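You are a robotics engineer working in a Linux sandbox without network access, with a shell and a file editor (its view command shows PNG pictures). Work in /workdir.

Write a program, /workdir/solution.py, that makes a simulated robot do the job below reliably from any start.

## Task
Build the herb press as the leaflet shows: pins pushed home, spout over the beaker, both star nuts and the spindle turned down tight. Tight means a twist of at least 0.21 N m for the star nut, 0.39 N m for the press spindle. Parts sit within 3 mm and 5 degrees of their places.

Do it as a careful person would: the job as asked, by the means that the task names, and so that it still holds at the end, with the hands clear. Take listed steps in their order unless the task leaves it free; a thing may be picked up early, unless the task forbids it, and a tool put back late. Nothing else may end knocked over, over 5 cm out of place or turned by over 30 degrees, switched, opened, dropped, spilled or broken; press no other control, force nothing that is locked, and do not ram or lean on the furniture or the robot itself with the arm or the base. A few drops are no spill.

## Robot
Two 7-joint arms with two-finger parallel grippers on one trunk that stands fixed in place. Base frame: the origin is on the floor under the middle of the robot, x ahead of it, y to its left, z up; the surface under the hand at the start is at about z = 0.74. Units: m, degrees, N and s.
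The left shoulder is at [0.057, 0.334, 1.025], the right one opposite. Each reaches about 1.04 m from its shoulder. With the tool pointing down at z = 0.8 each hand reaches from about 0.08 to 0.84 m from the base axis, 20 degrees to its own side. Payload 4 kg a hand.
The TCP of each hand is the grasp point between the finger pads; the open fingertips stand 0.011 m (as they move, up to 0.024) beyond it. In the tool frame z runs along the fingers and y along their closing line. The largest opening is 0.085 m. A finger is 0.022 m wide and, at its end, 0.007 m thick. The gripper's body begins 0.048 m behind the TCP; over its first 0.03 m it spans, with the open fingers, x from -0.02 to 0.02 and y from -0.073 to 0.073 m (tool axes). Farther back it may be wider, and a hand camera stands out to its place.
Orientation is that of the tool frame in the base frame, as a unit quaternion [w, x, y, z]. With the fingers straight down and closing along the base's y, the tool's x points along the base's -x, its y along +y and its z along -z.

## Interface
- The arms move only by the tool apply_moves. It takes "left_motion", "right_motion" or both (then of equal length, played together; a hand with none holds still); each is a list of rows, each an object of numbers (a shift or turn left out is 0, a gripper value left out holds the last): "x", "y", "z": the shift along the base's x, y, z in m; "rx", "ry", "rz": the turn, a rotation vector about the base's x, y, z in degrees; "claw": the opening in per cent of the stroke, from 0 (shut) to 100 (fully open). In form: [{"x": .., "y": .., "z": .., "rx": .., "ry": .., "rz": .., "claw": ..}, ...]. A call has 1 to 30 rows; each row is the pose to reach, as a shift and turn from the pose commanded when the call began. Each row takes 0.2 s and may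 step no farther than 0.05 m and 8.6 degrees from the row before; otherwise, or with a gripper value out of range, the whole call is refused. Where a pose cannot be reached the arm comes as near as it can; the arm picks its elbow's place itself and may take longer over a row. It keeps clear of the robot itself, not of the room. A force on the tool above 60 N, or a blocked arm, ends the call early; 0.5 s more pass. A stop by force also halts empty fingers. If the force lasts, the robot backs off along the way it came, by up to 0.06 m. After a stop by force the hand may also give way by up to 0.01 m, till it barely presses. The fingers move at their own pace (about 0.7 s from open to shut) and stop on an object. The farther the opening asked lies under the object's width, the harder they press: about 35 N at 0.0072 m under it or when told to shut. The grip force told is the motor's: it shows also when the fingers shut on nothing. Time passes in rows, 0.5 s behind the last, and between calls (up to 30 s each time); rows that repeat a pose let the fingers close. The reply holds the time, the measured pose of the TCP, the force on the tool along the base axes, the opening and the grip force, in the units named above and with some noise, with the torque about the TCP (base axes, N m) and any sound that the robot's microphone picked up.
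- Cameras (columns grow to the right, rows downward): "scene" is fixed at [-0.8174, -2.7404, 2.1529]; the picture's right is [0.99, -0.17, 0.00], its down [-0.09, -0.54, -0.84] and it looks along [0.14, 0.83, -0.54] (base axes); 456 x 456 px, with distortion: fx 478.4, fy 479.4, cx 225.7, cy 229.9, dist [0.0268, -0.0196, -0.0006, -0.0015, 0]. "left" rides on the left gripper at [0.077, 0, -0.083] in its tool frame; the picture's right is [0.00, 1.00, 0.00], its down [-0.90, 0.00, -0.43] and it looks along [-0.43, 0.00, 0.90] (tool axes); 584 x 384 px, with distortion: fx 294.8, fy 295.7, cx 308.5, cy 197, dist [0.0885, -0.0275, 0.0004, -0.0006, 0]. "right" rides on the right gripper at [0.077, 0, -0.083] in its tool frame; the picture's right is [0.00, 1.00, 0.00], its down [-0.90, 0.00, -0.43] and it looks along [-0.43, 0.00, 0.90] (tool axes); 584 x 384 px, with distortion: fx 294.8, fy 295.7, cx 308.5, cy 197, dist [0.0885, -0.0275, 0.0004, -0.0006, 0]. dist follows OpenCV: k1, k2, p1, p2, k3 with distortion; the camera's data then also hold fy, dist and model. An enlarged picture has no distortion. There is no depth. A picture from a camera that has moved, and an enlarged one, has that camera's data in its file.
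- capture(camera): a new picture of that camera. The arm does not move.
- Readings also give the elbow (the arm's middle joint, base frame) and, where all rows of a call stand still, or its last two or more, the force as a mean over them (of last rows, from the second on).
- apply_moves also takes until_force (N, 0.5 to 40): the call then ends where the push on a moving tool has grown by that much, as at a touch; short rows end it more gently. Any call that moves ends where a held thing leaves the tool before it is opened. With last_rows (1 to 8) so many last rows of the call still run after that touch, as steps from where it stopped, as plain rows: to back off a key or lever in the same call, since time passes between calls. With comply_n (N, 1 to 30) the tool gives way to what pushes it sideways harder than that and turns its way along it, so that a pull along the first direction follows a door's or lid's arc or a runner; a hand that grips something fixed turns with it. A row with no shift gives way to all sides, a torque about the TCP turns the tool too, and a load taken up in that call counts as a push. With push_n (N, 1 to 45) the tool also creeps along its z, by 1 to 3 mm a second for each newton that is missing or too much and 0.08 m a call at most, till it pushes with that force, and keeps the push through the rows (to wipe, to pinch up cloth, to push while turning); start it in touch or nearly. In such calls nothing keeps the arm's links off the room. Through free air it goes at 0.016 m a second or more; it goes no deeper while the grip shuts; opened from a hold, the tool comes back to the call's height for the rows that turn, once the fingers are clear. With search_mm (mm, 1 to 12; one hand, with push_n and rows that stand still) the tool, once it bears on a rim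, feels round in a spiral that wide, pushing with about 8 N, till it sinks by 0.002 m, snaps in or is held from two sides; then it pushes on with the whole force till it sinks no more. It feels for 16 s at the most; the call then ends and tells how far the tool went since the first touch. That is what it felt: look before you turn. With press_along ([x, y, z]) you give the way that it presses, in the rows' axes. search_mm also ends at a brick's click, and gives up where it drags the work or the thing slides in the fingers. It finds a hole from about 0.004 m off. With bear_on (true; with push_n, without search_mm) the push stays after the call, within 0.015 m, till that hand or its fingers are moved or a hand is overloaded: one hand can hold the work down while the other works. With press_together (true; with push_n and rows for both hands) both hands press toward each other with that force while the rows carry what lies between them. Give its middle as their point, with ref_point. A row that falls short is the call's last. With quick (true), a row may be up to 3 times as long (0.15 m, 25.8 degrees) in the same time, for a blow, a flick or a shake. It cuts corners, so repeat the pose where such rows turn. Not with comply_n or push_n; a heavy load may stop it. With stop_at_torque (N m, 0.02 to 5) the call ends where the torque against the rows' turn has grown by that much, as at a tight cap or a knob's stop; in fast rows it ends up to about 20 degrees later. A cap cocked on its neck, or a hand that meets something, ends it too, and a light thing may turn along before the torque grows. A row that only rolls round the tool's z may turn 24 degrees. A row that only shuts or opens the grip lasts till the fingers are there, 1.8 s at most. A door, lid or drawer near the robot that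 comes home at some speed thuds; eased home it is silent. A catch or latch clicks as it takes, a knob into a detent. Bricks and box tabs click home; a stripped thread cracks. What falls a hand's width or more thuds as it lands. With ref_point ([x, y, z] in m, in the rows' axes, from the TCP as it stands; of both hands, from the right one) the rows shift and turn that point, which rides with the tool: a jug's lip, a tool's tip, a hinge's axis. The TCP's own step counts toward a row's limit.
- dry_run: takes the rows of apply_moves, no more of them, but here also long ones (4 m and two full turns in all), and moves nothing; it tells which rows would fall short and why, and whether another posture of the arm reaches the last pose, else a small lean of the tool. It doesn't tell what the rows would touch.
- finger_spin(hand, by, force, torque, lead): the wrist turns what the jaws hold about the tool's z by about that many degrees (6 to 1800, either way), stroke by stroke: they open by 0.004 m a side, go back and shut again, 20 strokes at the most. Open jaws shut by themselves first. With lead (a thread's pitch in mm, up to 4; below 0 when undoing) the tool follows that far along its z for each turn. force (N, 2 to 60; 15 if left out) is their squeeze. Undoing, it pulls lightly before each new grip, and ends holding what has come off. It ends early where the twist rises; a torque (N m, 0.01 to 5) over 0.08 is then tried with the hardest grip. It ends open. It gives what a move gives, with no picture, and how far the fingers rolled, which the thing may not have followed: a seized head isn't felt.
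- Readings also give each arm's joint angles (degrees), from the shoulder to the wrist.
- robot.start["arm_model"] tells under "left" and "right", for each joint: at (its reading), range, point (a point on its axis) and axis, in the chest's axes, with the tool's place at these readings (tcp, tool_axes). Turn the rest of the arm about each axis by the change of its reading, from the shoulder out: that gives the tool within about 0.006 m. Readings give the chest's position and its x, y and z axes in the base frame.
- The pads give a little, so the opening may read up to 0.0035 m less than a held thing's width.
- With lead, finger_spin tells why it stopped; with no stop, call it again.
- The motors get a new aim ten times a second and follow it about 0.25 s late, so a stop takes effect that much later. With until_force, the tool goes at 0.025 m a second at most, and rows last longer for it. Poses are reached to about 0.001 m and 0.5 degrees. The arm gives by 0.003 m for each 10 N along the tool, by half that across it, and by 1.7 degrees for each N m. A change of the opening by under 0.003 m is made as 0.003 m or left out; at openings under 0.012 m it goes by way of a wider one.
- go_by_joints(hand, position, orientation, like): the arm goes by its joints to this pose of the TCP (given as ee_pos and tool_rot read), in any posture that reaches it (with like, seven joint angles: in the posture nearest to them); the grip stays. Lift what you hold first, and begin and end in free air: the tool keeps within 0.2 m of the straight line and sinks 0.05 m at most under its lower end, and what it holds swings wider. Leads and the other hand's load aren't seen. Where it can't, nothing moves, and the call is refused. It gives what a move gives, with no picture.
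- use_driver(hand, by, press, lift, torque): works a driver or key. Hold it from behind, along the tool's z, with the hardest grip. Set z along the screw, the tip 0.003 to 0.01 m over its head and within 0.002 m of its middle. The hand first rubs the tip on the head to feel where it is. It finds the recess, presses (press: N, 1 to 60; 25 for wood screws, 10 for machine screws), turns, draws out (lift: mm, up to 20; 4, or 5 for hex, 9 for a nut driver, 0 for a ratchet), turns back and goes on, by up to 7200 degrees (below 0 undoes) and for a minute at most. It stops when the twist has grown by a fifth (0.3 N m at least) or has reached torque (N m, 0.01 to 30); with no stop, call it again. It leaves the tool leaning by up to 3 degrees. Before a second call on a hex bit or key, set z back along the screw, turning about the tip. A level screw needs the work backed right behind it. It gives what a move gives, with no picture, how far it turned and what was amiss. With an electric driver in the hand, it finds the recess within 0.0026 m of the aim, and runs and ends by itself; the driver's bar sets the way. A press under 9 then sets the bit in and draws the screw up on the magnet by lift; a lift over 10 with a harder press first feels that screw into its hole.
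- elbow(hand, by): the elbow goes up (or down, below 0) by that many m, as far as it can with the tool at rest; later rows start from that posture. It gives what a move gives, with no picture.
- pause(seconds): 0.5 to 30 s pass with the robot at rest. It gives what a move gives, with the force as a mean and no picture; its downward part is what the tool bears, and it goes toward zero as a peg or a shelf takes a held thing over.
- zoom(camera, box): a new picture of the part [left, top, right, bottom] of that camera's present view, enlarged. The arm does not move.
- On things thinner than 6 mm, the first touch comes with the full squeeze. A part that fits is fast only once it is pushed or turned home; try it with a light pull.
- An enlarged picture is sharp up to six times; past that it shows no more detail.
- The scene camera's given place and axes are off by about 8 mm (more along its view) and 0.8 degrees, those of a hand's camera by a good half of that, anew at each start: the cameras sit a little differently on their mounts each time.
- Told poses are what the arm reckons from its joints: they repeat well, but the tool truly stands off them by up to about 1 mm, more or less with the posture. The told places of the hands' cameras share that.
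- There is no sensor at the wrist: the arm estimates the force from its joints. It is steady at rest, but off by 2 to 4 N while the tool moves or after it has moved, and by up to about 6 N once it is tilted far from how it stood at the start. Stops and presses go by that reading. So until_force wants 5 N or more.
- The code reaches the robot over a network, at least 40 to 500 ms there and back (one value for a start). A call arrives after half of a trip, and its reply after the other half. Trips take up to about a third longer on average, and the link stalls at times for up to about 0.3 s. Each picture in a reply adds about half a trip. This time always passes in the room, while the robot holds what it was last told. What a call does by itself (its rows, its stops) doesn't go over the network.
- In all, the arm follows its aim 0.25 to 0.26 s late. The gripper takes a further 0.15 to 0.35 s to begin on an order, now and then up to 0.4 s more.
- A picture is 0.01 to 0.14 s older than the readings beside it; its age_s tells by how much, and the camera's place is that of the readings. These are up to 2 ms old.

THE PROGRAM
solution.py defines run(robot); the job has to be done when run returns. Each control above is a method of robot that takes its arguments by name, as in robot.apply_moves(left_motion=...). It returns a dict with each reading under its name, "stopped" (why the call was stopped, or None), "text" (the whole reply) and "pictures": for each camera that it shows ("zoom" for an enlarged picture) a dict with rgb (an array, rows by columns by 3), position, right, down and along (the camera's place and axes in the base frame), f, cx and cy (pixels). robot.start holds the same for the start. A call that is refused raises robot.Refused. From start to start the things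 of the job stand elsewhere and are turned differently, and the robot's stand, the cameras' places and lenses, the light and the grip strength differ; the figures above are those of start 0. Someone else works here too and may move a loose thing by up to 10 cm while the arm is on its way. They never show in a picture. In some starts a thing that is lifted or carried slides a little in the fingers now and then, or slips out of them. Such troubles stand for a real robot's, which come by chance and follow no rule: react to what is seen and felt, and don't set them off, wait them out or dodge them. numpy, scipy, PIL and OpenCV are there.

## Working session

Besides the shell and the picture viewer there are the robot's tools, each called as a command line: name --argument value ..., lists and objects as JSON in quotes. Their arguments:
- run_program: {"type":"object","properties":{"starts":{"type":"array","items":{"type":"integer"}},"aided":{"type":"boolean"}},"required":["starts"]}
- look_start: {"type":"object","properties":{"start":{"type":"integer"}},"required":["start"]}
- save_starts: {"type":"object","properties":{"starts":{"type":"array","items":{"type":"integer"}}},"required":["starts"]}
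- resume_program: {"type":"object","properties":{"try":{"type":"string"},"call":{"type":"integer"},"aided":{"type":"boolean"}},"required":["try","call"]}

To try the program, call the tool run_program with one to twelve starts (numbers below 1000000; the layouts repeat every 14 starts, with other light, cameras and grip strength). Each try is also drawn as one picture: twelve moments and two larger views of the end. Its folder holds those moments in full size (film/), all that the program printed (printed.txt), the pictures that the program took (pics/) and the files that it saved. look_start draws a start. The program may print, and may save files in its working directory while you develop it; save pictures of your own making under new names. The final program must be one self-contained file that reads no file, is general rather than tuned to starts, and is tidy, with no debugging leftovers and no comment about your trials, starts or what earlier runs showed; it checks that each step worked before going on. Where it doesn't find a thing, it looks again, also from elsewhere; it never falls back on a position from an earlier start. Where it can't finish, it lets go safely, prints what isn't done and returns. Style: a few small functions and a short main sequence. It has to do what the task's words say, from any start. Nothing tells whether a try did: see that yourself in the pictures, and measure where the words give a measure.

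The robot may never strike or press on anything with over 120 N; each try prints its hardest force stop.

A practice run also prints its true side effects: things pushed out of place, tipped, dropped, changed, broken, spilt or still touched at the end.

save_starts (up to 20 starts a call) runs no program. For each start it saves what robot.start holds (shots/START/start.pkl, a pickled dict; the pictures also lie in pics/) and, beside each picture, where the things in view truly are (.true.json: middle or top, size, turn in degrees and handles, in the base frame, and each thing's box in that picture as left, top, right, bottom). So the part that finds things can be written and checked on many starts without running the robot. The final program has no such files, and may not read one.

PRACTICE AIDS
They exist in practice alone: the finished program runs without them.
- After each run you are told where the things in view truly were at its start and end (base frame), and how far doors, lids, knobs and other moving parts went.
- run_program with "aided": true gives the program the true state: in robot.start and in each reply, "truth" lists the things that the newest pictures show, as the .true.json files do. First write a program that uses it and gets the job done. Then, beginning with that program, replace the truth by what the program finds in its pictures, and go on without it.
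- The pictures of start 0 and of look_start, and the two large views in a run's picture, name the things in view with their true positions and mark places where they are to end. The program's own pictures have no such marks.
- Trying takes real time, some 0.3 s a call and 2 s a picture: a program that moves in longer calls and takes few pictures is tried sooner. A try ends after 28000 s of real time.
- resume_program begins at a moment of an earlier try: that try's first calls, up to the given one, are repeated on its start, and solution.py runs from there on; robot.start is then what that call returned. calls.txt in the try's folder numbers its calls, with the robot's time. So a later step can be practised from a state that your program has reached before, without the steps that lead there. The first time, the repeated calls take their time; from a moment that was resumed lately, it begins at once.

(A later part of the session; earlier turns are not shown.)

run_program --starts '[133,134,135,136,137,138,139]'

```text
start 133: the program ran to its end; ended at 2761 s after 1337 calls; force stops 0; side effects: none; picture: runs/053_start133/film.png
truly, at the start (base frame, m): steel upright middle [0.714, 0.38, 0.838], turned -89.0 degrees; locking pin middle [0.627, -0.336, 0.757], turned -87.0 degrees; steel upright middle [0.715, 0.325, 0.838], turned -89.0 degrees; locking pin middle [0.63, -0.392, 0.757], turned -87.0 degrees; small beaker middle [0.436, -0.136, 0.765], turned -2.0 degrees; juice pan middle [0.692, -0.203, 0.756], turned 175.0 degrees; perforated basket middle [0.54, -0.182, 0.775], turned 96.0 degrees; pressure plate middle [0.415, -0.003, 0.756], turned -136.0 degrees; press crossbar middle [0.461, 0.193, 0.748], turned -75.0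 degrees; star nut middle [0.582, 0.221, 0.75], turned -149.0 degrees; star nut middle [0.579, 0.364, 0.75], turned -21.0 degrees; press spindle middle [0.736, 0.501, 0.751], turned -156.0 degrees; pin cradle middle [0.623, -0.366, 0.749], turned -86.0 degrees; herb press base middle [0.616, 0.05, 0.774], turned -90.0 degrees; drilled rest middle [0.715, 0.295, 0.76], turned -89.0 degrees
truly, at the end (base frame, m): steel upright middle [0.648, -0.03, 0.841], turned -92.0 degrees; locking pin middle [0.637, 0.13, 0.774], turned -91.0 degrees; steel upright middle [0.648, 0.13, 0.841], turned -92.0 degrees; locking pin middle [0.637, -0.03, 0.774], turned -91.0 degrees; small beaker middle [0.558, 0.051, 0.776], turned -22.0 degrees; juice pan middle [0.632, 0.05, 0.816], turned -90.0 degrees; perforated basket middle [0.648, 0.05, 0.846], turned 164.0 degrees; pressure plate middle [0.649, 0.05, 0.882], turned -20.0 degrees; press crossbar middle [0.649, 0.05, 0.912], turned 90.0 degrees; star nut middle [0.648, 0.13, 0.93], turned 144.0 degrees; star nut middle [0.648, -0.03, 0.93], turned 9.0 degrees; press spindle middle [0.649, 0.05, 0.943], turned 14.0 degrees; drilled rest middle [0.715, 0.295, 0.76], turned -89.0 degrees; pin cradle middle [0.623, -0.365, 0.749], turned -86.0 degrees; herb press base middle [0.616, 0.05, 0.774], turned -90.0 degrees
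The press is built; the nuts and the spindle are tight.

start 134: the program ran to its end; ended at 2873 s after 1395 calls; force stops 0; side effects: none; picture: runs/053_start134/film.png
truly, at the start (base frame, m): steel upright middle [0.605, 0.351, 0.838], turned -93.0 degrees; locking pin middle [0.435, -0.35, 0.757], turned -94.0 degrees; steel upright middle [0.601, 0.296, 0.838], turned -93.0 degrees; locking pin middle [0.432, -0.406, 0.757], turned -94.0 degrees; small beaker middle [0.481, -0.522, 0.765], turned -26.0 degrees; juice pan middle [0.593, -0.355, 0.756], turned 90.0 degrees; perforated basket middle [0.63, -0.558, 0.775], turned 65.0 degrees; pressure plate middle [0.434, -0.239, 0.756], turned -148.0 degrees; press crossbar middle [0.4, 0.29, 0.748], turned -112.0 degrees; star nut middle [0.404, 0.145, 0.75], turned -102.0 degrees; star nut middle [0.419, -0.005, 0.75], turned -16.0 degrees; press spindle middle [0.723, 0.112, 0.751], turned 84.0 degrees; pin cradle middle [0.428, -0.378, 0.749], turned -93.0 degrees; drilled rest middle [0.6, 0.267, 0.76], turned -93.0 degrees; herb press base middle [0.566, -0.05, 0.774], turned -90.0 degrees
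truly, at the end (base frame, m): steel upright middle [0.598, -0.13, 0.841], turned -92.0 degrees; steel upright middle [0.598, 0.03, 0.841], turned -92.0 degrees; locking pin middle [0.586, -0.13, 0.774], turned -91.0 degrees; small beaker middle [0.509, -0.05, 0.776], turned 74.0 degrees; juice pan middle [0.582, -0.05, 0.816], turned -90.0 degrees; perforated basket middle [0.598, -0.05, 0.846], turned 138.0 degrees; pressure plate middle [0.598, -0.049, 0.882], turned 81.0 degrees; press crossbar middle [0.599, -0.05, 0.912], turned -90.0 degrees; star nut middle [0.598, -0.13, 0.93], turned -2.0 degrees; star nut middle [0.598, 0.03, 0.93], turned 73.0 degrees; press spindle middle [0.599, -0.05, 0.943], turned 0.0 degrees; drilled rest middle [0.6, 0.267, 0.76], turned -94.0 degrees; pin cradle middle [0.428, -0.378, 0.749], turned -93.0 degrees; herb press base middle [0.566, -0.05, 0.774], turned -90.0 degrees
The press is built; the nuts and the spindle are tight.

start 135: the program ran to its end; ended at 2932 s after 1455 calls; force stops 0; side effects: none; picture: runs/053_start135/film.png
truly, at the start (base frame, m): steel upright middle [0.606, 0.373, 0.838], turned -91.0 degrees; locking pin middle [0.4, -0.248, 0.757], turned -98.0 degrees; steel upright middle [0.605, 0.318, 0.838], turned -91.0 degrees; locking pin middle [0.393, -0.303, 0.757], turned -98.0 degrees; small beaker middle [0.67, -0.093, 0.765], turned -114.0 degrees; juice pan middle [0.619, -0.244, 0.756], turned -86.0 degrees; perforated basket middle [0.51, -0.463, 0.775], turned -171.0 degrees; pressure plate middle [0.36, -0.109, 0.756], turned 126.0 degrees; press crossbar middle [0.342, 0.171, 0.748], turned 80.0 degrees; star nut middle [0.419, 0.237, 0.75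], turned -127.0 degrees; star nut middle [0.36, 0.037, 0.75], turned -175.0 degrees; press spindle middle [0.494, 0.355, 0.751], turned 91.0 degrees; herb press base middle [0.516, 0.0, 0.774], turned -90.0 degrees; pin cradle middle [0.391, -0.276, 0.749], turned -97.0 degrees; drilled rest middle [0.605, 0.288, 0.76], turned -91.0 degrees; leaflet middle [0.839, -0.008, 0.873], turned -92.0 degrees
truly, at the end (base frame, m): steel upright middle [0.535, -0.075, 0.841], turned -96.0 degrees; steel upright middle [0.548, 0.084, 0.841], turned 83.0 degrees; locking pin middle [0.523, -0.074, 0.774], turned -96.0 degrees; small beaker middle [0.451, 0.012, 0.776], turned 153.0 degrees; juice pan middle [0.524, 0.006, 0.816], turned -95.0 degrees; perforated basket middle [0.541, 0.005, 0.846], turned -175.0 degrees; pressure plate middle [0.54, 0.006, 0.882], turned 171.0 degrees; press crossbar middle [0.542, 0.004, 0.912], turned 85.0 degrees; star nut middle [0.535, -0.075, 0.93], turned -67.0 degrees; star nut middle [0.548, 0.084, 0.93], turned -19.0 degrees; press spindle middle [0.542, 0.004, 0.943], turned -1.0 degrees; pin cradle middle [0.391, -0.276, 0.749], turned -97.0 degrees; drilled rest middle [0.605, 0.288, 0.76], turned -91.0 degrees; herb press base middle [0.509, 0.007, 0.774], turned -95.0 degrees
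The press is built; the nuts and the spindle are tight.

start 136: the program ran to its end; ended at 2743 s after 1479 calls; force stops 0; side effects: none; picture: runs/053_start136/film.png
truly, at the start (base frame, m): locking pin middle [0.53, -0.342, 0.757], turned -65.0 degrees; locking pin middle [0.554, -0.392, 0.757], turned -65.0 degrees; small beaker middle [0.646, -0.311, 0.765], turned 28.0 degrees; juice pan middle [0.804, -0.191, 0.756], turned 93.0 degrees; perforated basket middle [0.664, -0.408, 0.775], turned 25.0 degrees; pressure plate middle [0.639, -0.2, 0.756], turned -47.0 degrees; press crossbar middle [0.512, 0.032, 0.748], turned 100.0 degrees; star nut middle [0.501, 0.25, 0.75], turned 59.0 degrees; star nut middle [0.561, 0.186, 0.75], turned 149.0 degrees; press spindle middle [0.846, 0.393, 0.751], turned 174.0 degrees; pin cradle middle [0.537, -0.37, 0.749], turned -64.0 degrees; herb press base middle [0.666, 0.0, 0.774], turned -90.0 degrees
truly, at the end (base frame, m): steel upright middle [0.698, -0.08, 0.841], turned -92.0 degrees; locking pin middle [0.687, -0.08, 0.774], turned -91.0 degrees; steel upright middle [0.698, 0.08, 0.841], turned -92.0 degrees; small beaker middle [0.609, 0.001, 0.776], turned 172.0 degrees; juice pan middle [0.682, 0.0, 0.816], turned -90.0 degrees; perforated basket middle [0.699, 0.0, 0.846], turned 140.0 degrees; pressure plate middle [0.7, 0.0, 0.882], turned 22.0 degrees; press crossbar middle [0.698, 0.0, 0.912], turned -90.0 degrees; star nut middle [0.698, 0.079, 0.93], turned 150.0 degrees; star nut middle [0.698, -0.08, 0.93], turned -168.0 degrees; press spindle middle [0.698, 0.0, 0.943], turned 17.0 degrees; pin cradle middle [0.537, -0.369, 0.749], turned -64.0 degrees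; drilled rest middle [0.742, 0.31, 0.76], turned -99.0 degrees; herb press base middle [0.666, 0.0, 0.774], turned -90.0 degrees
The press is built; the nuts and the spindle are tight.

start 137: the program ran to its end; ended at 2246 s after 1229 calls; force stops 0; side effects: none; picture: runs/053_start137/film.png
truly, at the start (base frame, m): steel upright middle [0.617, 0.291, 0.838], turned -90.0 degrees; locking pin middle [0.427, -0.394, 0.757], turned -92.0 degrees; steel upright middle [0.617, 0.236, 0.838], turned -90.0 degrees; locking pin middle [0.426, -0.45, 0.757], turned -92.0 degrees; small beaker middle [0.433, -0.278, 0.765], turned -145.0 degrees; juice pan middle [0.597, -0.256, 0.756], turned -80.0 degrees; perforated basket middle [0.594, -0.511, 0.775], turned 95.0 degrees; pressure plate middle [0.767, -0.346, 0.756], turned 17.0 degrees; press crossbar middle [0.477, 0.291, 0.748], turned 61.0 degrees; star nut middle [0.502, 0.158, 0.75], turned 3.0 degrees; star nut middle [0.4, -0.008, 0.75], turned 44.0 degrees; press spindle middle [0.788, 0.274, 0.751], turned -93.0 degrees; pin cradle middle [0.421, -0.422, 0.749], turned -92.0 degrees; herb press base middle [0.566, -0.05, 0.774], turned -90.0 degrees; drilled rest middle [0.618, 0.206, 0.76], turned -90.0 degrees; leaflet middle [0.841, -0.046, 0.873], turned -95.0 degrees
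truly, at the end (base frame, m): steel upright middle [0.598, 0.03, 0.841], turned 88.0 degrees; steel upright middle [0.598, -0.13, 0.841], turned -92.0 degrees; locking pin middle [0.587, -0.129, 0.774], turned -91.0 degrees; small beaker middle [0.509, -0.05, 0.776], turned 111.0 degrees; juice pan middle [0.582, -0.049, 0.816], turned -90.0 degrees; perforated basket middle [0.599, -0.049, 0.846], turned -141.0 degrees; pressure plate middle [0.599, -0.05, 0.882], turned -20.0 degrees; press crossbar middle [0.599, -0.049, 0.912], turned 90.0 degrees; star nut middle [0.598, -0.129, 0.93], turned 61.0 degrees; star nut middle [0.598, 0.03, 0.93], turned 130.0 degrees; press spindle middle [0.599, -0.049, 0.943], turned 18.0 degrees; drilled rest middle [0.618, 0.206, 0.76], turned -90.0 degrees; pin cradle middle [0.421, -0.422, 0.749], turned -92.0 degrees; herb press base middle [0.566, -0.05, 0.774], turned -90.0 degrees
The press is built; the nuts and the spindle are tight.

start 138: the program ran to its end; ended at 2251 s after 1265 calls; force stops 0; side effects: none; picture: runs/053_start138/film.png
truly, at the start (base frame, m): steel upright middle [0.629, 0.462, 0.838], turned -96.0 degrees; locking pin middle [0.475, -0.203, 0.757], turned -110.0 degrees; steel upright middle [0.623, 0.407, 0.838], turned -96.0 degrees; locking pin middle [0.456, -0.256, 0.757], turned -110.0 degrees; small beaker middle [0.423, -0.395, 0.765], turned 105.0 degrees; juice pan middle [0.708, -0.194, 0.756], turned -170.0 degrees; perforated basket middle [0.515, -0.473, 0.775], turned 14.0 degrees; pressure plate middle [0.573, -0.28, 0.756], turned -94.0 degrees; press crossbar middle [0.475, 0.307, 0.748], turned 86.0 degrees; star nut middle [0.702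, -0.015, 0.75], turned 152.0 degrees; star nut middle [0.736, 0.47, 0.75], turned -171.0 degrees; press spindle middle [0.738, 0.269, 0.751], turned -87.0 degrees; herb press base middle [0.565, 0.05, 0.774], turned -90.0 degrees; pin cradle middle [0.46, -0.229, 0.749], turned -110.0 degrees; drilled rest middle [0.62, 0.377, 0.76], turned -96.0 degrees; leaflet middle [0.898, 0.08, 0.873], turned -90.0 degrees
truly, at the end (base frame, m): steel upright middle [0.598, -0.029, 0.841], turned -91.0 degrees; locking pin middle [0.587, 0.13, 0.774], turned -91.0 degrees; steel upright middle [0.598, 0.13, 0.841], turned -92.0 degrees; locking pin middle [0.587, -0.03, 0.774], turned -90.0 degrees; small beaker middle [0.509, 0.051, 0.776], turned 71.0 degrees; juice pan middle [0.582, 0.051, 0.816], turned -90.0 degrees; perforated basket middle [0.598, 0.051, 0.846], turned 130.0 degrees; pressure plate middle [0.598, 0.052, 0.882], turned 16.0 degrees; press crossbar middle [0.599, 0.051, 0.912], turned 90.0 degrees; star nut middle [0.598, -0.029, 0.93], turned 76.0 degrees; star nut middle [0.598, 0.13, 0.93], turned -175.0 degrees; press spindle middle [0.599, 0.051, 0.943], turned 15.0 degrees; pin cradle middle [0.461, -0.226, 0.749], turned -110.0 degrees; drilled rest middle [0.62, 0.377, 0.76], turned -96.0 degrees; herb press base middle [0.566, 0.05, 0.774], turned -90.0 degrees
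The press is built; the nuts and the spindle are tight.

start 139: the program ran to its end; ended at 2768 s after 1500 calls; force stops 0; side effects: none; picture: runs/053_start139/film.png
truly, at the start (base frame, m): locking pin middle [0.572, -0.27, 0.757], turned -88.0 degrees; steel upright middle [0.738, 0.36, 0.838], turned -90.0 degrees; locking pin middle [0.575, -0.326, 0.757], turned -88.0 degrees; small beaker middle [0.483, -0.287, 0.765], turned 28.0 degrees; juice pan middle [0.71, -0.202, 0.756], turned -153.0 degrees; perforated basket middle [0.72, -0.361, 0.775], turned 69.0 degrees; pressure plate middle [0.483, 0.02, 0.756], turned 138.0 degrees; press crossbar middle [0.829, 0.307, 0.748], turned -92.0 degrees; star nut middle [0.472, 0.296, 0.75], turned -59.0 degrees; star nut middle [0.629, 0.349, 0.75], turned -123.0 degrees; press spindle middle [0.546, 0.466, 0.751], turned 88.0 degrees; pin cradle middle [0.568, -0.299, 0.749], turned -87.0 degrees; herb press base middle [0.665, 0.05, 0.774], turned -90.0 degrees; drilled rest middle [0.738, 0.33, 0.76], turned -90.0 degrees
truly, at the end (base frame, m): steel upright middle [0.698, -0.03, 0.841], turned -92.0 degrees; locking pin middle [0.687, 0.13, 0.774], turned -91.0 degrees; steel upright middle [0.698, 0.13, 0.841], turned -92.0 degrees; locking pin middle [0.687, -0.029, 0.774], turned -91.0 degrees; small beaker middle [0.608, 0.05, 0.776], turned 0.0 degrees; juice pan middle [0.682, 0.051, 0.816], turned -90.0 degrees; perforated basket middle [0.698, 0.051, 0.846], turned 122.0 degrees; pressure plate middle [0.699, 0.05, 0.882], turned -130.0 degrees; press crossbar middle [0.699, 0.051, 0.912], turned -90.0 degrees; star nut middle [0.698, -0.03, 0.93],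 turned 8.0 degrees; star nut middle [0.698, 0.13, 0.93], turned 144.0 degrees; press spindle middle [0.699, 0.051, 0.943], turned 0.0 degrees; pin cradle middle [0.568, -0.298, 0.749], turned -87.0 degrees; drilled rest middle [0.738, 0.33, 0.76], turned -90.0 degrees; herb press base middle [0.666, 0.05, 0.774], turned -90.0 degrees
The press is built; the nuts and the spindle are tight.
```

```bash
cd /workdir; for r in runs/053_*; do echo "== $r"; grep -E "POSTURE|Trouble|SLIP|SLID|END|JOINTS|REFUSED|SOUND|RELOC|TIGHT|wring" $r/log.txt | grep -v "'retire'" | cut -c1-230; done
```

```text
== runs/053_start133
Trouble: the beaker is not where it was.
[c381 t668 p73] POSTURE reset right ['run', 'run', 'persist', 'take_stock', 'survey', 'cruise'] None [ 0.42 -0.32  1.1 ] [-63.  -4. -59. 100.  -5.  70.   5.] [ -88.   18. -111.  101.   22.   74.  -27.]
[c476 t860 p95] SLID pan [-0.3  0.5  0.1  2.4  0.8  0.8] t since lift 7
[c485 t876 p97] SLID pan [-0.2  0.4  0.4  0.9  0.1  0.3] t since lift 23
[c584 t1057 p119] SLID plate [ 0.1 -0.3  2.3 -0.3  0.8  0. ] t since lift 19
[c732 t1312 p151]  wring False nut -0.07 -0.04 -0.04 -0.06 -0.01 0.06 0.07 -0.01 w 28.5
[c874 t1642 p151]  wring True nut 0.58 0.65 0.57 0.57 0.58 0.62 0.75 0.67 w 29.4
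[c874 t1642 p151] TIGHT nut left lean 6 over floor 0.5
[c1125 t2233 p168]  wring True nut 0.53 0.35 0.39 0.53 0.62 0.47 0.74 0.71 w 28.8
[c1125 t2233 p168] TIGHT nut right lean 12 over floor 0.7
[c1323 t2740 p185]  wring True spindle 0.00 0.20 0.27 0.28 0.33 0.46 0.82 1.36 w 55.7
[c1323 t2740 p185] TIGHT spindle left lean 12 over floor 0.0
[c1337 t2760 p187] END elbows [0.145, 0.6278] settles 73 cpu 219
== runs/053_start134
[c201 t372 p37] SLID upright [-4.9 -0.  22.4  0.1  0.3  0.2] t since lift 7
[c315 t571 p65] SLID pin [ 2.1  0.1  1.8  0.  -2.3 -0.4] t since lift 17
Trouble: the beaker is not where it was.
[c545 t1013 p113] SLID basket [-1.5  0.9 17.4 -0.8 -0.9 -0. ] t since lift 7
[c885 t1720 p158]  wring True nut 0.53 0.61 0.57 0.52 0.69 0.45 0.48 0.47 w 30.1
[c885 t1720 p158] TIGHT nut left lean 6 over floor 0.6
[c1123 t2231 p177]  wring True nut 0.44 0.50 0.48 0.53 0.47 0.35 0.45 0.44 w 30.1
[c1123 t2231 p177] TIGHT nut right lean 0 over floor 0.7
[c1178 t2344 p187] RELOCATED spindle [676.91 117.33] -> [478.25 228.92] cost 3.6
[c1367 t2816 p200]  wring False spindle 0.51 0.65 0.08 0.08 0.12 0.29 0.11 0.12 w 50.5
[c1376 t2839 p200]  wring True spindle -0.02 -0.03 0.18 0.14 0.22 0.87 0.93 1.27 w 49.9
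[c1376 t2839 p200] TIGHT spindle right lean 6 over floor 0.0
[c1395 t2872 p202] END elbows [0.114, 0.626] settles 87 cpu 238
== runs/053_start135
[c768 t1474 p141]  wring True nut 0.34 0.30 0.28 0.40 0.33 0.43 0.84 0.82 w 28.8
[c768 t1474 p141] TIGHT nut left lean 0 over floor 0.6
[c997 t1961 p158]  wring True nut 0.50 0.24 0.54 0.20 0.52 0.39 0.68 0.64 w 28.8
[c997 t1961 p158] TIGHT nut right lean 0 over floor 0.9
Trouble: the spindle or the press is not where it should be.
[c1231 t2399 p214] SLID spindle [ 0.7  0.5 -0.6  1.2 -1.2 -1. ] t since lift 7
[c1429 t2887 p228]  wring False spindle 0.54 0.64 0.94 -0.04 0.00 0.01 0.01 0.08 w 50.4
[c1433 t2894 p228]  wring True spindle 0.00 0.01 0.01 0.08 0.22 0.43 0.86 0.86 w 52.0
[c1433 t2894 p228] TIGHT spindle right lean 6 over floor 0.0
[c1455 t2931 p230] END elbows [0.127, 0.6469] settles 95 cpu 252
== runs/053_start136
[c170 t261 p26] SLIP upright at [697. 132. 819.] from [747. 340. 748.] w 0.0 t since lift 14
Trouble: the upright has slipped out of the fingers.
[c512 t777 p106] SLID pan [0.9 0.1 3.4 0.3 0.  0.9] t since lift 16
[c520 t795 p107] RELOCATED pan [ 784.69 -192.13] -> [ 507.58 -164.37] cost 4.3
[c540 t825 p112] SLID pan [-1.3  0.8  2.   2.1  1.5  1.1] t since lift 5
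[c828 t1298 p172]  wring False nut 0.08 0.14 0.08 0.10 0.08 0.10 0.16 0.09 w 28.8
[c893 t1454 p172]  wring False nut 0.20 0.20 0.21 0.19 0.08 0.19 0.08 0.03 w 28.4
[c976 t1653 p172]  wring True nut 0.52 0.52 0.47 0.53 0.67 0.57 0.68 0.68 w 28.8
[c976 t1653 p172] TIGHT nut left lean 18 over floor 0.9
[c1229 t2217 p187]  wring True nut 0.52 0.62 0.39 0.48 0.54 0.34 0.42 0.48 w 30.2
[c1229 t2217 p187] TIGHT nut right lean 18 over floor 1.3
[c1279 t2311 p197] RELOCATED spindle [841.7  348.39] -> [485.51 518.07] cost 10.2
[c1464 t2721 p212]  wring True spindle 0.19 0.43 0.55 0.65 0.80 0.78 0.81 0.82 w 51.8
[c1464 t2721 p212] TIGHT spindle right lean 18 over floor 0.0
[c1475 t2733 p214] POSTURE skipped right ['run', 'run', 'park', 'bring', 'approach', 'cruise'] None [ 0.66 -0.09  1.03] [ 37.  39.  42.  64. -38.  72. -44.] [ -0.  39. -37.  63.  17.  66. -77.]
[c1476 t2735 p214] POSTURE skipped right ['run', 'run', 'park', 'bring', 'approach', 'cruise'] None [ 0.63 -0.19  1.04] [ 30.  33.  45.  75. -44.  75. -61.] [-18.  33. -41.  74.   8.  63. -96.]
[c1477 t2737 p214] POSTURE skipped right ['run', 'run', 'park', 'bring', 'approach', 'cruise'] None [ 0.59 -0.28  1.04] [ 21.  32.  50.  80. -49.  85. -77.] [ -34.   32.  -44.   78.   -2.   67. -112.]
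[c1478 t2737 p214] POSTURE reset right ['_run_module_as_main', '_run_code', '<module>', 'run', 'run', 'park'] None [ 0.59 -0.28  1.04] [ 21.  32.  50.  79. -49.  85. -77.] [ -34.   32.  -44.   78.   -2.   67. -112.]
[c1479 t2742 p214] END elbows [0.0831, 0.5681] settles 76 cpu 331
== runs/053_start137
[c16 t32 p-1] POSTURE reset left ['run', 'run', 'persist', 'take_stock', 'survey', 'cruise'] None [0.41 0.32 1.1 ] [-55.  -3. -52. 100.  -3.  70.   3.] [ -87.   18. -111.  101.   22.   74.  -27.]
[c391 t630 p83] SLID pan [ 1.7 -0.6  3.5 -0.4 -0.3 -2. ] t since lift 17
[c485 t776 p107] SLID plate [-0.  -0.1  4.3  0.3 -0.4  0.1] t since lift 17
[c736 t1225 p141]  wring False nut 0.17 0.20 0.15 0.25 0.18 0.16 0.12 0.11 w 28.9
[c784 t1329 p141]  wring True nut 0.45 0.57 0.36 0.61 0.51 0.60 0.68 0.74 w 28.9
[c784 t1329 p141] TIGHT nut left lean 6 over floor 0.4
[c1011 t1775 p158]  wring True nut 0.65 0.51 0.58 0.54 0.56 0.58 0.67 0.77 w 28.9
[c1011 t1775 p158] TIGHT nut right lean 0 over floor 1.0
[c1213 t2225 p177]  wring True spindle 0.47 0.35 0.39 0.69 0.78 0.72 0.95 0.87 w 48.8
[c1213 t2225 p177] TIGHT spindle right lean 6 over floor 0.0
[c1229 t2246 p179] END elbows [0.1269, 0.6369] settles 53 cpu 148
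== runs/053_start138
Trouble: the beaker is not where it was.
[c846 t1402 p146]  wring True nut 0.57 0.53 0.54 0.61 0.62 0.60 0.65 0.77 w 28.8
[c846 t1402 p146] TIGHT nut left lean 0 over floor 0.5
[c1065 t1811 p163]  wring True nut 0.46 0.54 0.50 0.48 0.61 0.58 0.69 0.70 w 28.8
[c1065 t1811 p163] TIGHT nut right lean 6 over floor 0.8
[c1249 t2229 p178]  wring True spindle 0.06 0.14 0.02 0.37 0.62 0.64 0.93 1.22 w 48.8
[c1249 t2229 p178] TIGHT spindle left lean 6 over floor 0.0
[c1265 t2250 p180] END elbows [0.18, 0.597] settles 67 cpu 182
== runs/053_start139
[c378 t572 p79] SLID pan [-0.8  0.5  1.6  2.4  1.3  1.3] t since lift 5
[c390 t587 p83] SLID pan [ 0.3  0.7 -0.8  1.2 -0.2  0.3] t since lift 20
[c542 t832 p119] RELOCATED crossbar [830.28 306.88] -> [508.74 109.77] cost 24.5
[c810 t1372 p145]  wring True nut 0.39 0.46 0.41 0.27 0.32 0.33 0.28 0.29 w 30.3
[c810 t1372 p145] TIGHT nut left lean 12 over floor 0.9
[c918 t1557 p160]  wring False nut -0.02 0.04 -0.01 -0.06 -0.06 0.01 -0.05 0.04 w 28.5
[c983 t1716 p160]  wring False nut -0.18 -0.16 -0.13 -0.22 -0.24 -0.18 -0.08 -0.18 w 28.5
[c1101 t2007 p160]  wring True nut 0.36 0.37 0.24 0.34 0.32 0.30 0.33 0.33 w 30.9
[c1101 t2007 p160] TIGHT nut right lean 25 over floor 0.8
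[c1133 t2054 p165] SLIP spindle at [503. 475. 793.] from [503. 475. 747.] w 0.0 t since lift 3
Trouble: the spindle has slipped out of the fingers.
[c1146 t2074 p165] POSTURE skipped left ['run', 'run', 'persist', 'take_stock', 'survey', 'cruise'] None [0.41 0.32 1.1 ] [-53.  -3. -51. 100.  -3.  70.   3.] [ -88.   18. -111.  101.   22.   74.  -27.]
[c1147 t2076 p165] POSTURE skipped left ['run', 'run', 'persist', 'take_stock', 'survey', 'cruise'] None [0.38 0.22 1.1 ] [-47. -24. -47. 112. -19.  61.   4.] [ -78.   24. -134.  113.   39.   73.  -66.]
[c1150 t2078 p166] POSTURE skipped left ['run', 'run', 'persist', 'take_stock', 'survey', 'cruise'] None [0.43 0.14 1.1 ] [-66. -22. -75. 102. -19.  60.  -7.] [ -44.   19. -105.  103.   41.   72.  -69.]
[c1151 t2080 p166] POSTURE skipped left ['run', 'run', 'persist', 'take_stock', 'survey', 'cruise'] None [0.47 0.07 1.1 ] [-85. -29. -94.  89. -25.  64.  -9.] [ -7.  19. -69.  91.  42.  72. -68.]
[c1154 t2082 p167] POSTURE skipped left ['run', 'run', 'persist', 'take_stock', 'survey', 'cruise'] None [0.58 0.09 1.1 ] [-110.  -35. -105.   76.  -33.   68.   -0.] [  1.  26. -50.  77.  40.  70. -54.]
[c1155 t2084 p167] POSTURE skipped left ['run', 'run', 'persist', 'take_stock', 'survey', 'cruise'] None [0.68 0.1  1.1 ] [-130.  -44. -112.   56.  -41.   76.    2.] [  8.  36. -37.  58.  36.  73. -40.]
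[c1158 t2087 p168] POSTURE skipped left ['run', 'run', 'persist', 'take_stock', 'survey', 'cruise'] None [0.68 0.21 1.1 ] [-137.  -38. -113.   65.  -41.   72.   14.] [ -8.  31. -42.  67.  33.  67. -32.]
[c1159 t2088 p168] POSTURE skipped left ['run', 'run', 'persist', 'take_stock', 'survey', 'cruise'] None [0.68 0.31 1.1 ] [-148.  -35. -115.   69.  -43.   71.   27.] [-23.  29. -44.  70.  28.  64. -20.]
[c1160 t2090 p168] POSTURE skipped left ['run', 'run', 'persist', 'take_stock', 'survey', 'cruise'] None [0.68 0.42 1.1 ] [-162.  -36. -118.   67.  -46.   74.   38.] [-34.  30. -43.  68.  22.  64.  -6.]
[c1163 t2092 p169] POSTURE skipped left ['run', 'run', 'persist', 'take_stock', 'survey', 'cruise'] None [0.58 0.44 1.1 ] [-153.  -23. -112.   86.  -39.   66.   45.] [-59.  21. -62.  87.  21.  58.  -4.]
[c1174 t2107 p171] POSTURE reset right ['run', 'run', 'persist', 'take_stock', 'survey', 'cruise'] None [ 0.41 -0.32  1.1 ] [-54.  -4. -52. 100.  -3.  70.   3.] [ -88.   18. -111.  101.   22.   74.  -27.]
[c1224 t2204 p180] SLIP spindle at [478. 494. 780.] from [477. 494. 747.] w 0.0 t since lift 2
Trouble: the spindle has slipped out of the fingers.
[c1237 t2225 p180] POSTURE reset left ['run', 'run', 'persist', 'take_stock', 'survey', 'cruise'] None [0.4  0.33 1.1 ] [-68.  -8. -58. 101.  -9.  71.  12.] [ -94.   18. -116.  103.   21.   74.  -25.]
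[c1323 t2364 p197] SLID spindle [-0.3 -0.1  0.4 -0.4 -0.4  0.7] t since lift 5
[c1485 t2748 p205]  wring True spindle 0.66 0.70 0.62 0.69 0.69 0.72 0.85 1.04 w 51.3
[c1485 t2748 p205] TIGHT spindle left lean 18 over floor 0.0
[c1500 t2768 p207] END elbows [0.0949, 0.531] settles 76 cpu 339
```

```bash
cd /workdir && grep -E "observe|PLAN|Trouble|stop|search|insert" runs/053_start135/log.txt | sed -E 's/ observe ([0-9.]+) base ([0-9.]+) \[[^]]*\]/ obs \1 \2/' | cut -c1-150
```

```text
[c136 t227 p19] PLAN upright left w 8 [605.   320.08] [ -0.   0. 270.] [ 0. -0. 90.] cost 5.3 cpu 2.8
[c176 t320 p28]  obs 0.89 0.92 base [549.31   1.6 ] 0.03
[c181 t325 p30]  obs 0.87 0.93 base [549.25   1.91] 0.1
[c184 t336 p30]  insert True [ 0.3  0.5  0.4  0.1 -0.3 -0. ] F [-1.   0.7 -1.3]
[c191 t345 p32]  obs 0.93 0.90 base [549.42   1.42] 0.05
[c191 t345 p32] PLAN upright left w 20 [605.54 375.11] [ -0.   0. 180.] [  0.  -0. 180.] cost 5.8 cpu 1.2
[c224 t398 p41]  obs 0.83 0.87 base [548.99   1.21] -0.03
[c229 t403 p43]  obs 0.85 0.87 base [549.11   1.3 ] -0.04
[c232 t413 p43]  insert True [ 0.6  0.   2.4  0.  -0.1  0.2] F [-0.6  0.4 -1.3]
[c239 t422 p45]  obs 0.85 0.84 base [548.92   1.02] 0.02
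[c239 t422 p45] PLAN pin right w 18 [ 393.98 -246.88] [  -1.  -10. -188.] [  15.  -10. -181.] cost 10.8 cpu 0.7
[c279 t492 p54]  obs 0.84 0.87 base [547.31   0.29] 0.13
[c283 t505 p54]  insert True [-1.5  0.5 -0.1  0.   1.1  0.1] F [-16.3  -2.8   0.4]
[c290 t515 p56]  obs 0.85 0.89 base [547.63  -0.13] -0.04
[c290 t515 p56] PLAN pin right w 18 [ 386.86 -302.7 ] [   0.    0. -188.] [  30.   -0. -180.] cost 12.0 cpu 0.3
[c321 t569 p65]  obs 0.87 0.84 base [546.89   0.43] -0.07
[c325 t582 p65]  insert True [-0.5  0.  -0.  -0.2  0.7  0.3] F [-15.5  -3.3   3.5]
[c332 t592 p67]  obs 0.85 0.86 base [547.19  -0.15] 0.0
[c332 t592 p67] PLAN beaker right w 42.8 [669.58 -92.57] [ -0.   0. -92.] [  -0.    0. -180.] cost 5.3 cpu 3.7
[c366 t658 p76]  obs 0.73 0.84 base [547.37   0.56] 0.04
[c368 t664 p76]  insert True [ 0.2 -0.7  0.7 -0.   0.3 -0.3] F [-1.4  0.1  1.1]
[c375 t673 p78]  obs 0.73 0.88 base [547.19   0.27] 0.04
[c375 t673 p78] PLAN pan right w 4 [ 634.98 -242.4 ] [ -0.  -0. -86.] [ -0.  -0. -90.] cost 3.6 cpu 3.4
[c407 t738 p87]  obs 0.74 0.86 base [547.2   -0.21] -0.06
[c409 t745 p87]  insert True [-0.   0.4 -0.7 -0.   0.2  0. ] F [-0.6  0.5  3.6]
[c416 t754 p89]  obs 0.78 0.90 base [547.05  -0.42] 0.15
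[c416 t754 p89] PLAN basket right w 75.6 [ 509.52 -463.3 ] [   0.    0. -210.] [  -0.   -0. -210.] cost 4.4 cpu 2.6
[c452 t822 p98]  obs 0.87 0.90 base [547.78   0.46] 0.05
[c457 t828 p100]  obs 0.84 0.90 base [547.93   0.53] 0.06
[c459 t834 p100]  insert True [-0.3 -0.3 -0.4  0.1  0.1  0. ] F [-0.8 -0.9 -4.2]
[c466 t843 p102]  obs 0.89 0.89 base [547.48   0.22] 0.09
[c466 t843 p102] PLAN plate right w 24 [ 359.33 -108.86] [  -0.    0. -125.] [ -0.   0. -75.] cost 4.0 cpu 2.9
[c500 t903 p111]  obs 0.88 0.94 base [547.27   0.23] 0.09
[c502 t910 p111]  insert True [ 0.1 -0.2  0.7 -0.   0.  -0.1] F [-0.7 -1.4 -2.4]
[c509 t919 p113]  obs 0.88 0.94 base [547.77  -0.27] 0.12
[c509 t919 p113] PLAN crossbar left w 34 [341.78 171.58] [ 0. -0. 80.] [ 0. -0. 90.] cost 3.6 cpu 0.2
[c556 t1001 p122]  obs 0.90 0.95 base [549.62   1.33] 0.12
[c561 t1006 p124]  obs 0.90 0.97 base [550.03   1.1 ] 0.11
[c564 t1016 p124]  insert True [-0.2  0.   1.2 -0.1  0.3  0. ] F [-0.5 -0.3 -0.8]
[c571 t1025 p126]  obs 0.93 0.97 base [549.24   1.27] 0.11
[c571 t1025 p126] PLAN nut left w 28.8 [359.66  37.75] [ 0. -0.  6.] [  0.  -0. 180.] cost 5.6 cpu 2.8
[c607 t1089 p135]  obs 0.69 0.87 base [548.87   1.48] 0.23
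[c612 t1094 p137]  obs 0.70 0.88 base [548.96   1.19] 0.21
[c614 t1101 p137]  insert True [ 0.7  0.4  1.4  0.2 -0.1  0.2] F [-1.   0.4  1.4]
[c621 t1110 p139]  obs 0.82 0.88 base [549.03   1.43] 0.15
[c628 t1118 p141]  obs 0.81 0.91 base [548.81   1.56] 0.29
[c765 t1470 p141] stop {'stop_at_torque': 0.4} stopped in row 7 (left hand): the torque grew by the amount asked; the commanded pose is now the measur
[c776 t1484 p143]  obs 0.79 0.88 base [549.08   1.86] 0.29
[c776 t1484 p143] PLAN nut left w 28.8 [418.95 237.54] [-10.   7.  54.] [ -8.  -9. 135.] cost 6.5 cpu 1.1
[c810 t1544 p152]  obs 0.71 0.93 base [549.47   2.16] 0.14
[c815 t1550 p154]  obs 0.70 0.95 base [549.33   1.92] 0.25
[c817 t1556 p154]  insert True [-1.  -0.5  1.7 -0.   0.3  0. ] F [-1.3  0.8  2.9]
[c824 t1565 p156]  obs 0.79 0.94 base [548.91   1.69] 0.14
[c845 t1602 p158]  obs 0.76 0.97 base [547.48   0.19] 0.13
[c981 t1937 p158] stop {'stop_at_torque': 0.4} stopped in row 12 (right hand): the torque grew by the amount asked; the commanded pose is now the meas
[c1005 t1971 p160]  obs 0.80 0.98 base [547.01  -0.09] 0.07
[c1005 t1971 p160] PLAN spindle left w 16 [448.56 361.92] [ -0.  30. 182.] [-54.   9.  80.] cost 12.3 cpu 0.6
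[c1052 t2056 p169]  obs 0.84 0.93 base [548.97   1.55] 0.3
[c1057 t2062 p171]  obs 0.83 0.94 base [549.17   1.98] 0.18
[c1062 t2067 p173]  obs 0.84 0.94 base [549.4    2.31] 0.18
[c1067 t2073 p175]  obs 0.79 0.78 base [549.15   2.26] 0.06
[c1070 t2097 p175] search ["left joints allow a turn about the tool's z of: [130.0, -300.0]", 'the left tool went since the first touch: [0.0019, -0.0
[c1070 t2097 p175]  insert False [-0.2 -2.5  7.3 -0.3 -0.  -0.1] F [-1.1  6.3  7.9]
[c1079 t2107 p179]  obs 0.54 0.66 base [549.01   1.74] -0.03
[c1088 t2118 p183]  obs 0.46 0.42 base [549.28   1.59] 0.01
[c1097 t2130 p187]  obs 0.45 0.40 base [549.39   1.93] -0.05
[c1106 t2141 p191]  obs 0.44 0.35 base [549.23   1.49] 0.06
[c1109 t2166 p191] search ["left joints allow a turn about the tool's z of: [130.0, -300.0]", 'the left tool went since the first touch: [-0.0027, -0.
[c1109 t2166 p191]  insert False [-3.1  3.1  4.2 -0.2  0.5 -1.4] F [0.8 1.4 4.1]
[c1118 t2176 p195] FAILED in observe : the spindle or the press is not where it should be {'base': 0.61, 'upright': 0.27, 'pin': 0.0, 'beaker': 0.0, '
Trouble: the spindle or the press is not where it should be.
[c1205 t2322 p209] PLAN spindle left w 16 [450.83 363.54] [ -3.  30. 180.] [-54.  10.  80.] cost 16.8 cpu 0.6
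[c1247 t2427 p218]  obs 0.84 0.96 base [549.42   2.41] 0.09
[c1252 t2433 p220]  obs 0.83 0.97 base [549.2   2.9] 0.05
[c1257 t2439 p222]  obs 0.75 0.94 base [549.31   2.47] 0.02
[c1262 t2445 p224]  obs 0.74 0.94 base [549.11   2.19] 0.04
[c1265 t2462 p224] stop {'push_n': 8, 'search_mm': 3} stopped in row 8 (left hand): it sank and bears again, or is held from two sides; the commanded 
[c1265 t2462 p224]  insert True [ 3.3 -1.2 -2.2 -0.2  0.2  1.1] F [-2.2  1.5  1.3]
[c1272 t2471 p226]  obs 0.81 0.98 base [548.93   2.94] 0.06
[c1298 t2518 p228]  obs 0.62 0.83 base [547.79  -0.29] 0.11
[c1407 t2850 p228] stop {'stop_at_torque': 0.5} stopped in row 17 (right hand): the torque grew by the amount asked; the commanded pose is now the mea
[c1425 t2881 p228] stop {} stopped in row 3 (right hand): the held thing left the tool; the commanded pose is now the measured one
[c1430 t2888 p228] stop {'stop_at_torque': 0.5} stopped in row 3 (right hand): the torque grew by the amount asked; the commanded pose is now the meas
[c1433 t2894 p228] stop {} stopped in row 3 (right hand): the held thing left the tool; the commanded pose is now the measured one
[c1434 t2896 p228] stop {} stopped in row 4 (right hand): the held thing left the tool; the commanded pose is now the measured one
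[c1442 t2905 p230]  obs 0.87 0.27 base [545.67   1.39] -0.46
```

```bash
cd /workdir && sed -n '/c1005 .*PLAN/,$p' runs/053_start135/log.txt | cut -c1-330; cat sf.py | head -30; python3 sf.py 053_start135 174 178 182 194 227 229
```

```text
[c1005 t1971 p160] PLAN spindle left w 16 [448.56 361.92] [ -0.  30. 182.] [-54.   9.  80.] cost 12.3 cpu 0.6
[c1024 t2009 p161]  confirm 0.46 [-0.  -1.2  1.4 -0.8 -0.1 -2.1] w28.1
[c1027 t2014 p162]  confirm 0.45 [-0.  -0.2  0.2  0.2  0.  -0.2] w28.1
[c1031 t2021 p163]  confirm 0.81 [ 0.2 -0.1 -2.7  0.8  0.1 -0.3] w15.6
[c1052 t2056 p169]  observe 0.84 base 0.93 [ 1.2  0.3  1.7 -0.3 -0.5 -0.2] base [548.97   1.55] 0.3
[c1057 t2062 p171]  observe 0.83 base 0.94 [ 4.9 -0.5 -0.5 -0.3 -3.8  0. ] base [549.17   1.98] 0.18
[c1062 t2067 p173]  observe 0.84 base 0.94 [ 4.7 -0.4 -0.2 -0.2 -3.5  0.1] base [549.4    2.31] 0.18
[c1067 t2073 p175]  observe 0.79 base 0.78 [ 1.5 -0.5  0.  -0.3 -1.1  0.2] base [549.15   2.26] 0.06
[c1070 t2097 p175] search ["left joints allow a turn about the tool's z of: [130.0, -300.0]", 'the left tool went since the first touch: [0.0019, -0.0008, -0.0001]']
[c1070 t2097 p175]  insert False [-0.2 -2.5  7.3 -0.3 -0.  -0.1] F [-1.1  6.3  7.9]
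[c1079 t2107 p179]  observe 0.54 base 0.66 [ 0.2 -0.2 -1.7 -0.  -0.  -0.2] base [549.01   1.74] -0.03
[c1088 t2118 p183]  observe 0.46 base 0.42 [ 0.  -0.1 -0.9 -0.1 -0.2  0. ] base [549.28   1.59] 0.01
[c1097 t2130 p187]  observe 0.45 base 0.40 [ 0.1 -0.2  0.4 -0.1 -0.1 -0.1] base [549.39   1.93] -0.05
[c1106 t2141 p191]  observe 0.44 base 0.35 [ 0.1 -0.1  0.1 -0.  -0.1 -0. ] base [549.23   1.49] 0.06
[c1109 t2166 p191] search ["left joints allow a turn about the tool's z of: [130.0, -300.0]", 'the left tool went since the first touch: [-0.0027, -0.001, -0.0002]']
[c1109 t2166 p191]  insert False [-3.1  3.1  4.2 -0.2  0.5 -1.4] F [0.8 1.4 4.1]
[c1118 t2176 p195] FAILED in observe : the spindle or the press is not where it should be {'base': 0.61, 'upright': 0.27, 'pin': 0.0, 'beaker': 0.0, 'pan': 0.94, 'basket': 0.86, 'plate': 0.78, 'crossbar': 0.89, 'nut': 0.71, 'spindle': 0.41}
[c1118 t2176 p195] FAILED in mount : the spindle or the press is not where it should be 
Trouble: the spindle or the press is not where it should be.
[c1205 t2322 p209] found 59s base(547,0) leaflet(839,-7) rest(604,289) cradle(390,-275) spindle(450,363)
[c1205 t2322 p209] PLAN spindle left w 16 [450.83 363.54] [ -3.  30. 180.] [-54.  10.  80.] cost 16.8 cpu 0.6
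[c1219 t2381 p210]  confirm 0.56 [ 0.7  5.4  0.7  3.8 -0.4 -2.8] w28.4
[c1222 t2386 p211]  confirm 0.82 [-0.1 -0.8  0.3 -3.8  0.4  2.6] w28.4
[c1226 t2393 p212]  confirm 0.75 [ 0.  -0.6 -1.5 -0.   0.  -1.4] w15.2
[c1231 t2399 p214] SLID spindle [ 0.7  0.5 -0.6  1.2 -1.2 -1. ] t since lift 7
[c1247 t2427 p218]  observe 0.84 base 0.96 [ 2.  -0.5  1.6 -0.4 -1.   0.6] base [549.42   2.41] 0.09
[c1252 t2433 p220]  observe 0.83 base 0.97 [ 5.4 -1.5 -0.9 -0.9 -4.2  0.6] base [549.2   2.9] 0.05
[c1257 t2439 p222]  observe 0.75 base 0.94 [ 1.  -0.4  0.3 -0.  -0.4  0.1] base [549.31   2.47] 0.02
[c1262 t2445 p224]  observe 0.74 base 0.94 [ 1.  -0.3 -0.1 -0.2 -0.7  0.2] base [549.11   2.19] 0.04
[c1265 t2462 p224] stop {'push_n': 8, 'search_mm': 3} stopped in row 8 (left hand): it sank and bears again, or is held from two sides; the commanded pose is now the measured one
[c1265 t2462 p224]  insert True [ 3.3 -1.2 -2.2 -0.2  0.2  1.1] F [-2.2  1.5  1.3]
[c1272 t2471 p226]  observe 0.81 base 0.98 [-0.7  0.6  1.4  0.1 -1.2  1.9] base [548.93   2.94] 0.06
[c1272 t2471 p226] SEATED spindle [ 1.4  1.7 -0.1  0.6 -0.9 93. ] cpu 7
[c1298 t2518 p228]  observe 0.62 base 0.83 [ 0.3  3.1  2.3  1.1 -0.9 -2.6] base [547.79  -0.29] 0.11
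[c1407 t2850 p228] stop {'stop_at_torque': 0.5} stopped in row 17 (right hand): the torque grew by the amount asked; the commanded pose is now the measured one
[c1425 t2881 p228] stop {} stopped in row 3 (right hand): the held thing left the tool; the commanded pose is now the measured one
[c1429 t2887 p228]  wring False spindle 0.54 0.64 0.94 -0.04 0.00 0.01 0.01 0.08 w 50.4
[c1430 t2888 p228] stop {'stop_at_torque': 0.5} stopped in row 3 (right hand): the torque grew by the amount asked; the commanded pose is now the measured one
[c1433 t2894 p228] stop {} stopped in row 3 (right hand): the held thing left the tool; the commanded pose is now the measured one
[c1433 t2894 p228]  wring True spindle 0.00 0.01 0.01 0.08 0.22 0.43 0.86 0.86 w 52.0
[c1433 t2894 p228] TIGHT spindle right lean 6 over floor 0.0
[c1434 t2896 p228] stop {} stopped in row 4 (right hand): the held thing left the tool; the commanded pose is now the measured one
[c1442 t2905 p230]  observe 0.87 base 0.27 [ 1.  -4.9  0.2  0.5  0.3  2. ] base [545.67   1.39] -0.46
The press is built; the nuts and the spindle are tight.
[c1455 t2931 p230] END elbows [0.127, 0.6469] settles 95 cpu 252
exec(open('/workdir/devlib.py').read())
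import os
run=[d for d in sorted(os.listdir('/workdir/runs')) if d.startswith(sys.argv[1])][0]
a=sys.argv[2:]; sc=1
if a[0]=='-s': sc=float(a[1]); a=a[2:]
ims=[]
for n in map(int,a):
    ims+=showfit(run,n,sc) if os.path.exists(f'/workdir/runs/{run}/f{n:03d}.pkl') else [cv2.resize(ld(f'/workdir/runs/{run}/p{n:03d}.pkl')['rgb'],None,fx=sc,fy=sc)]
sheet(ims,'/workdir/v/a.png',2 if len(ims)<=4 and sc>=1 else 3 if len(ims)<=6 else 4)
```

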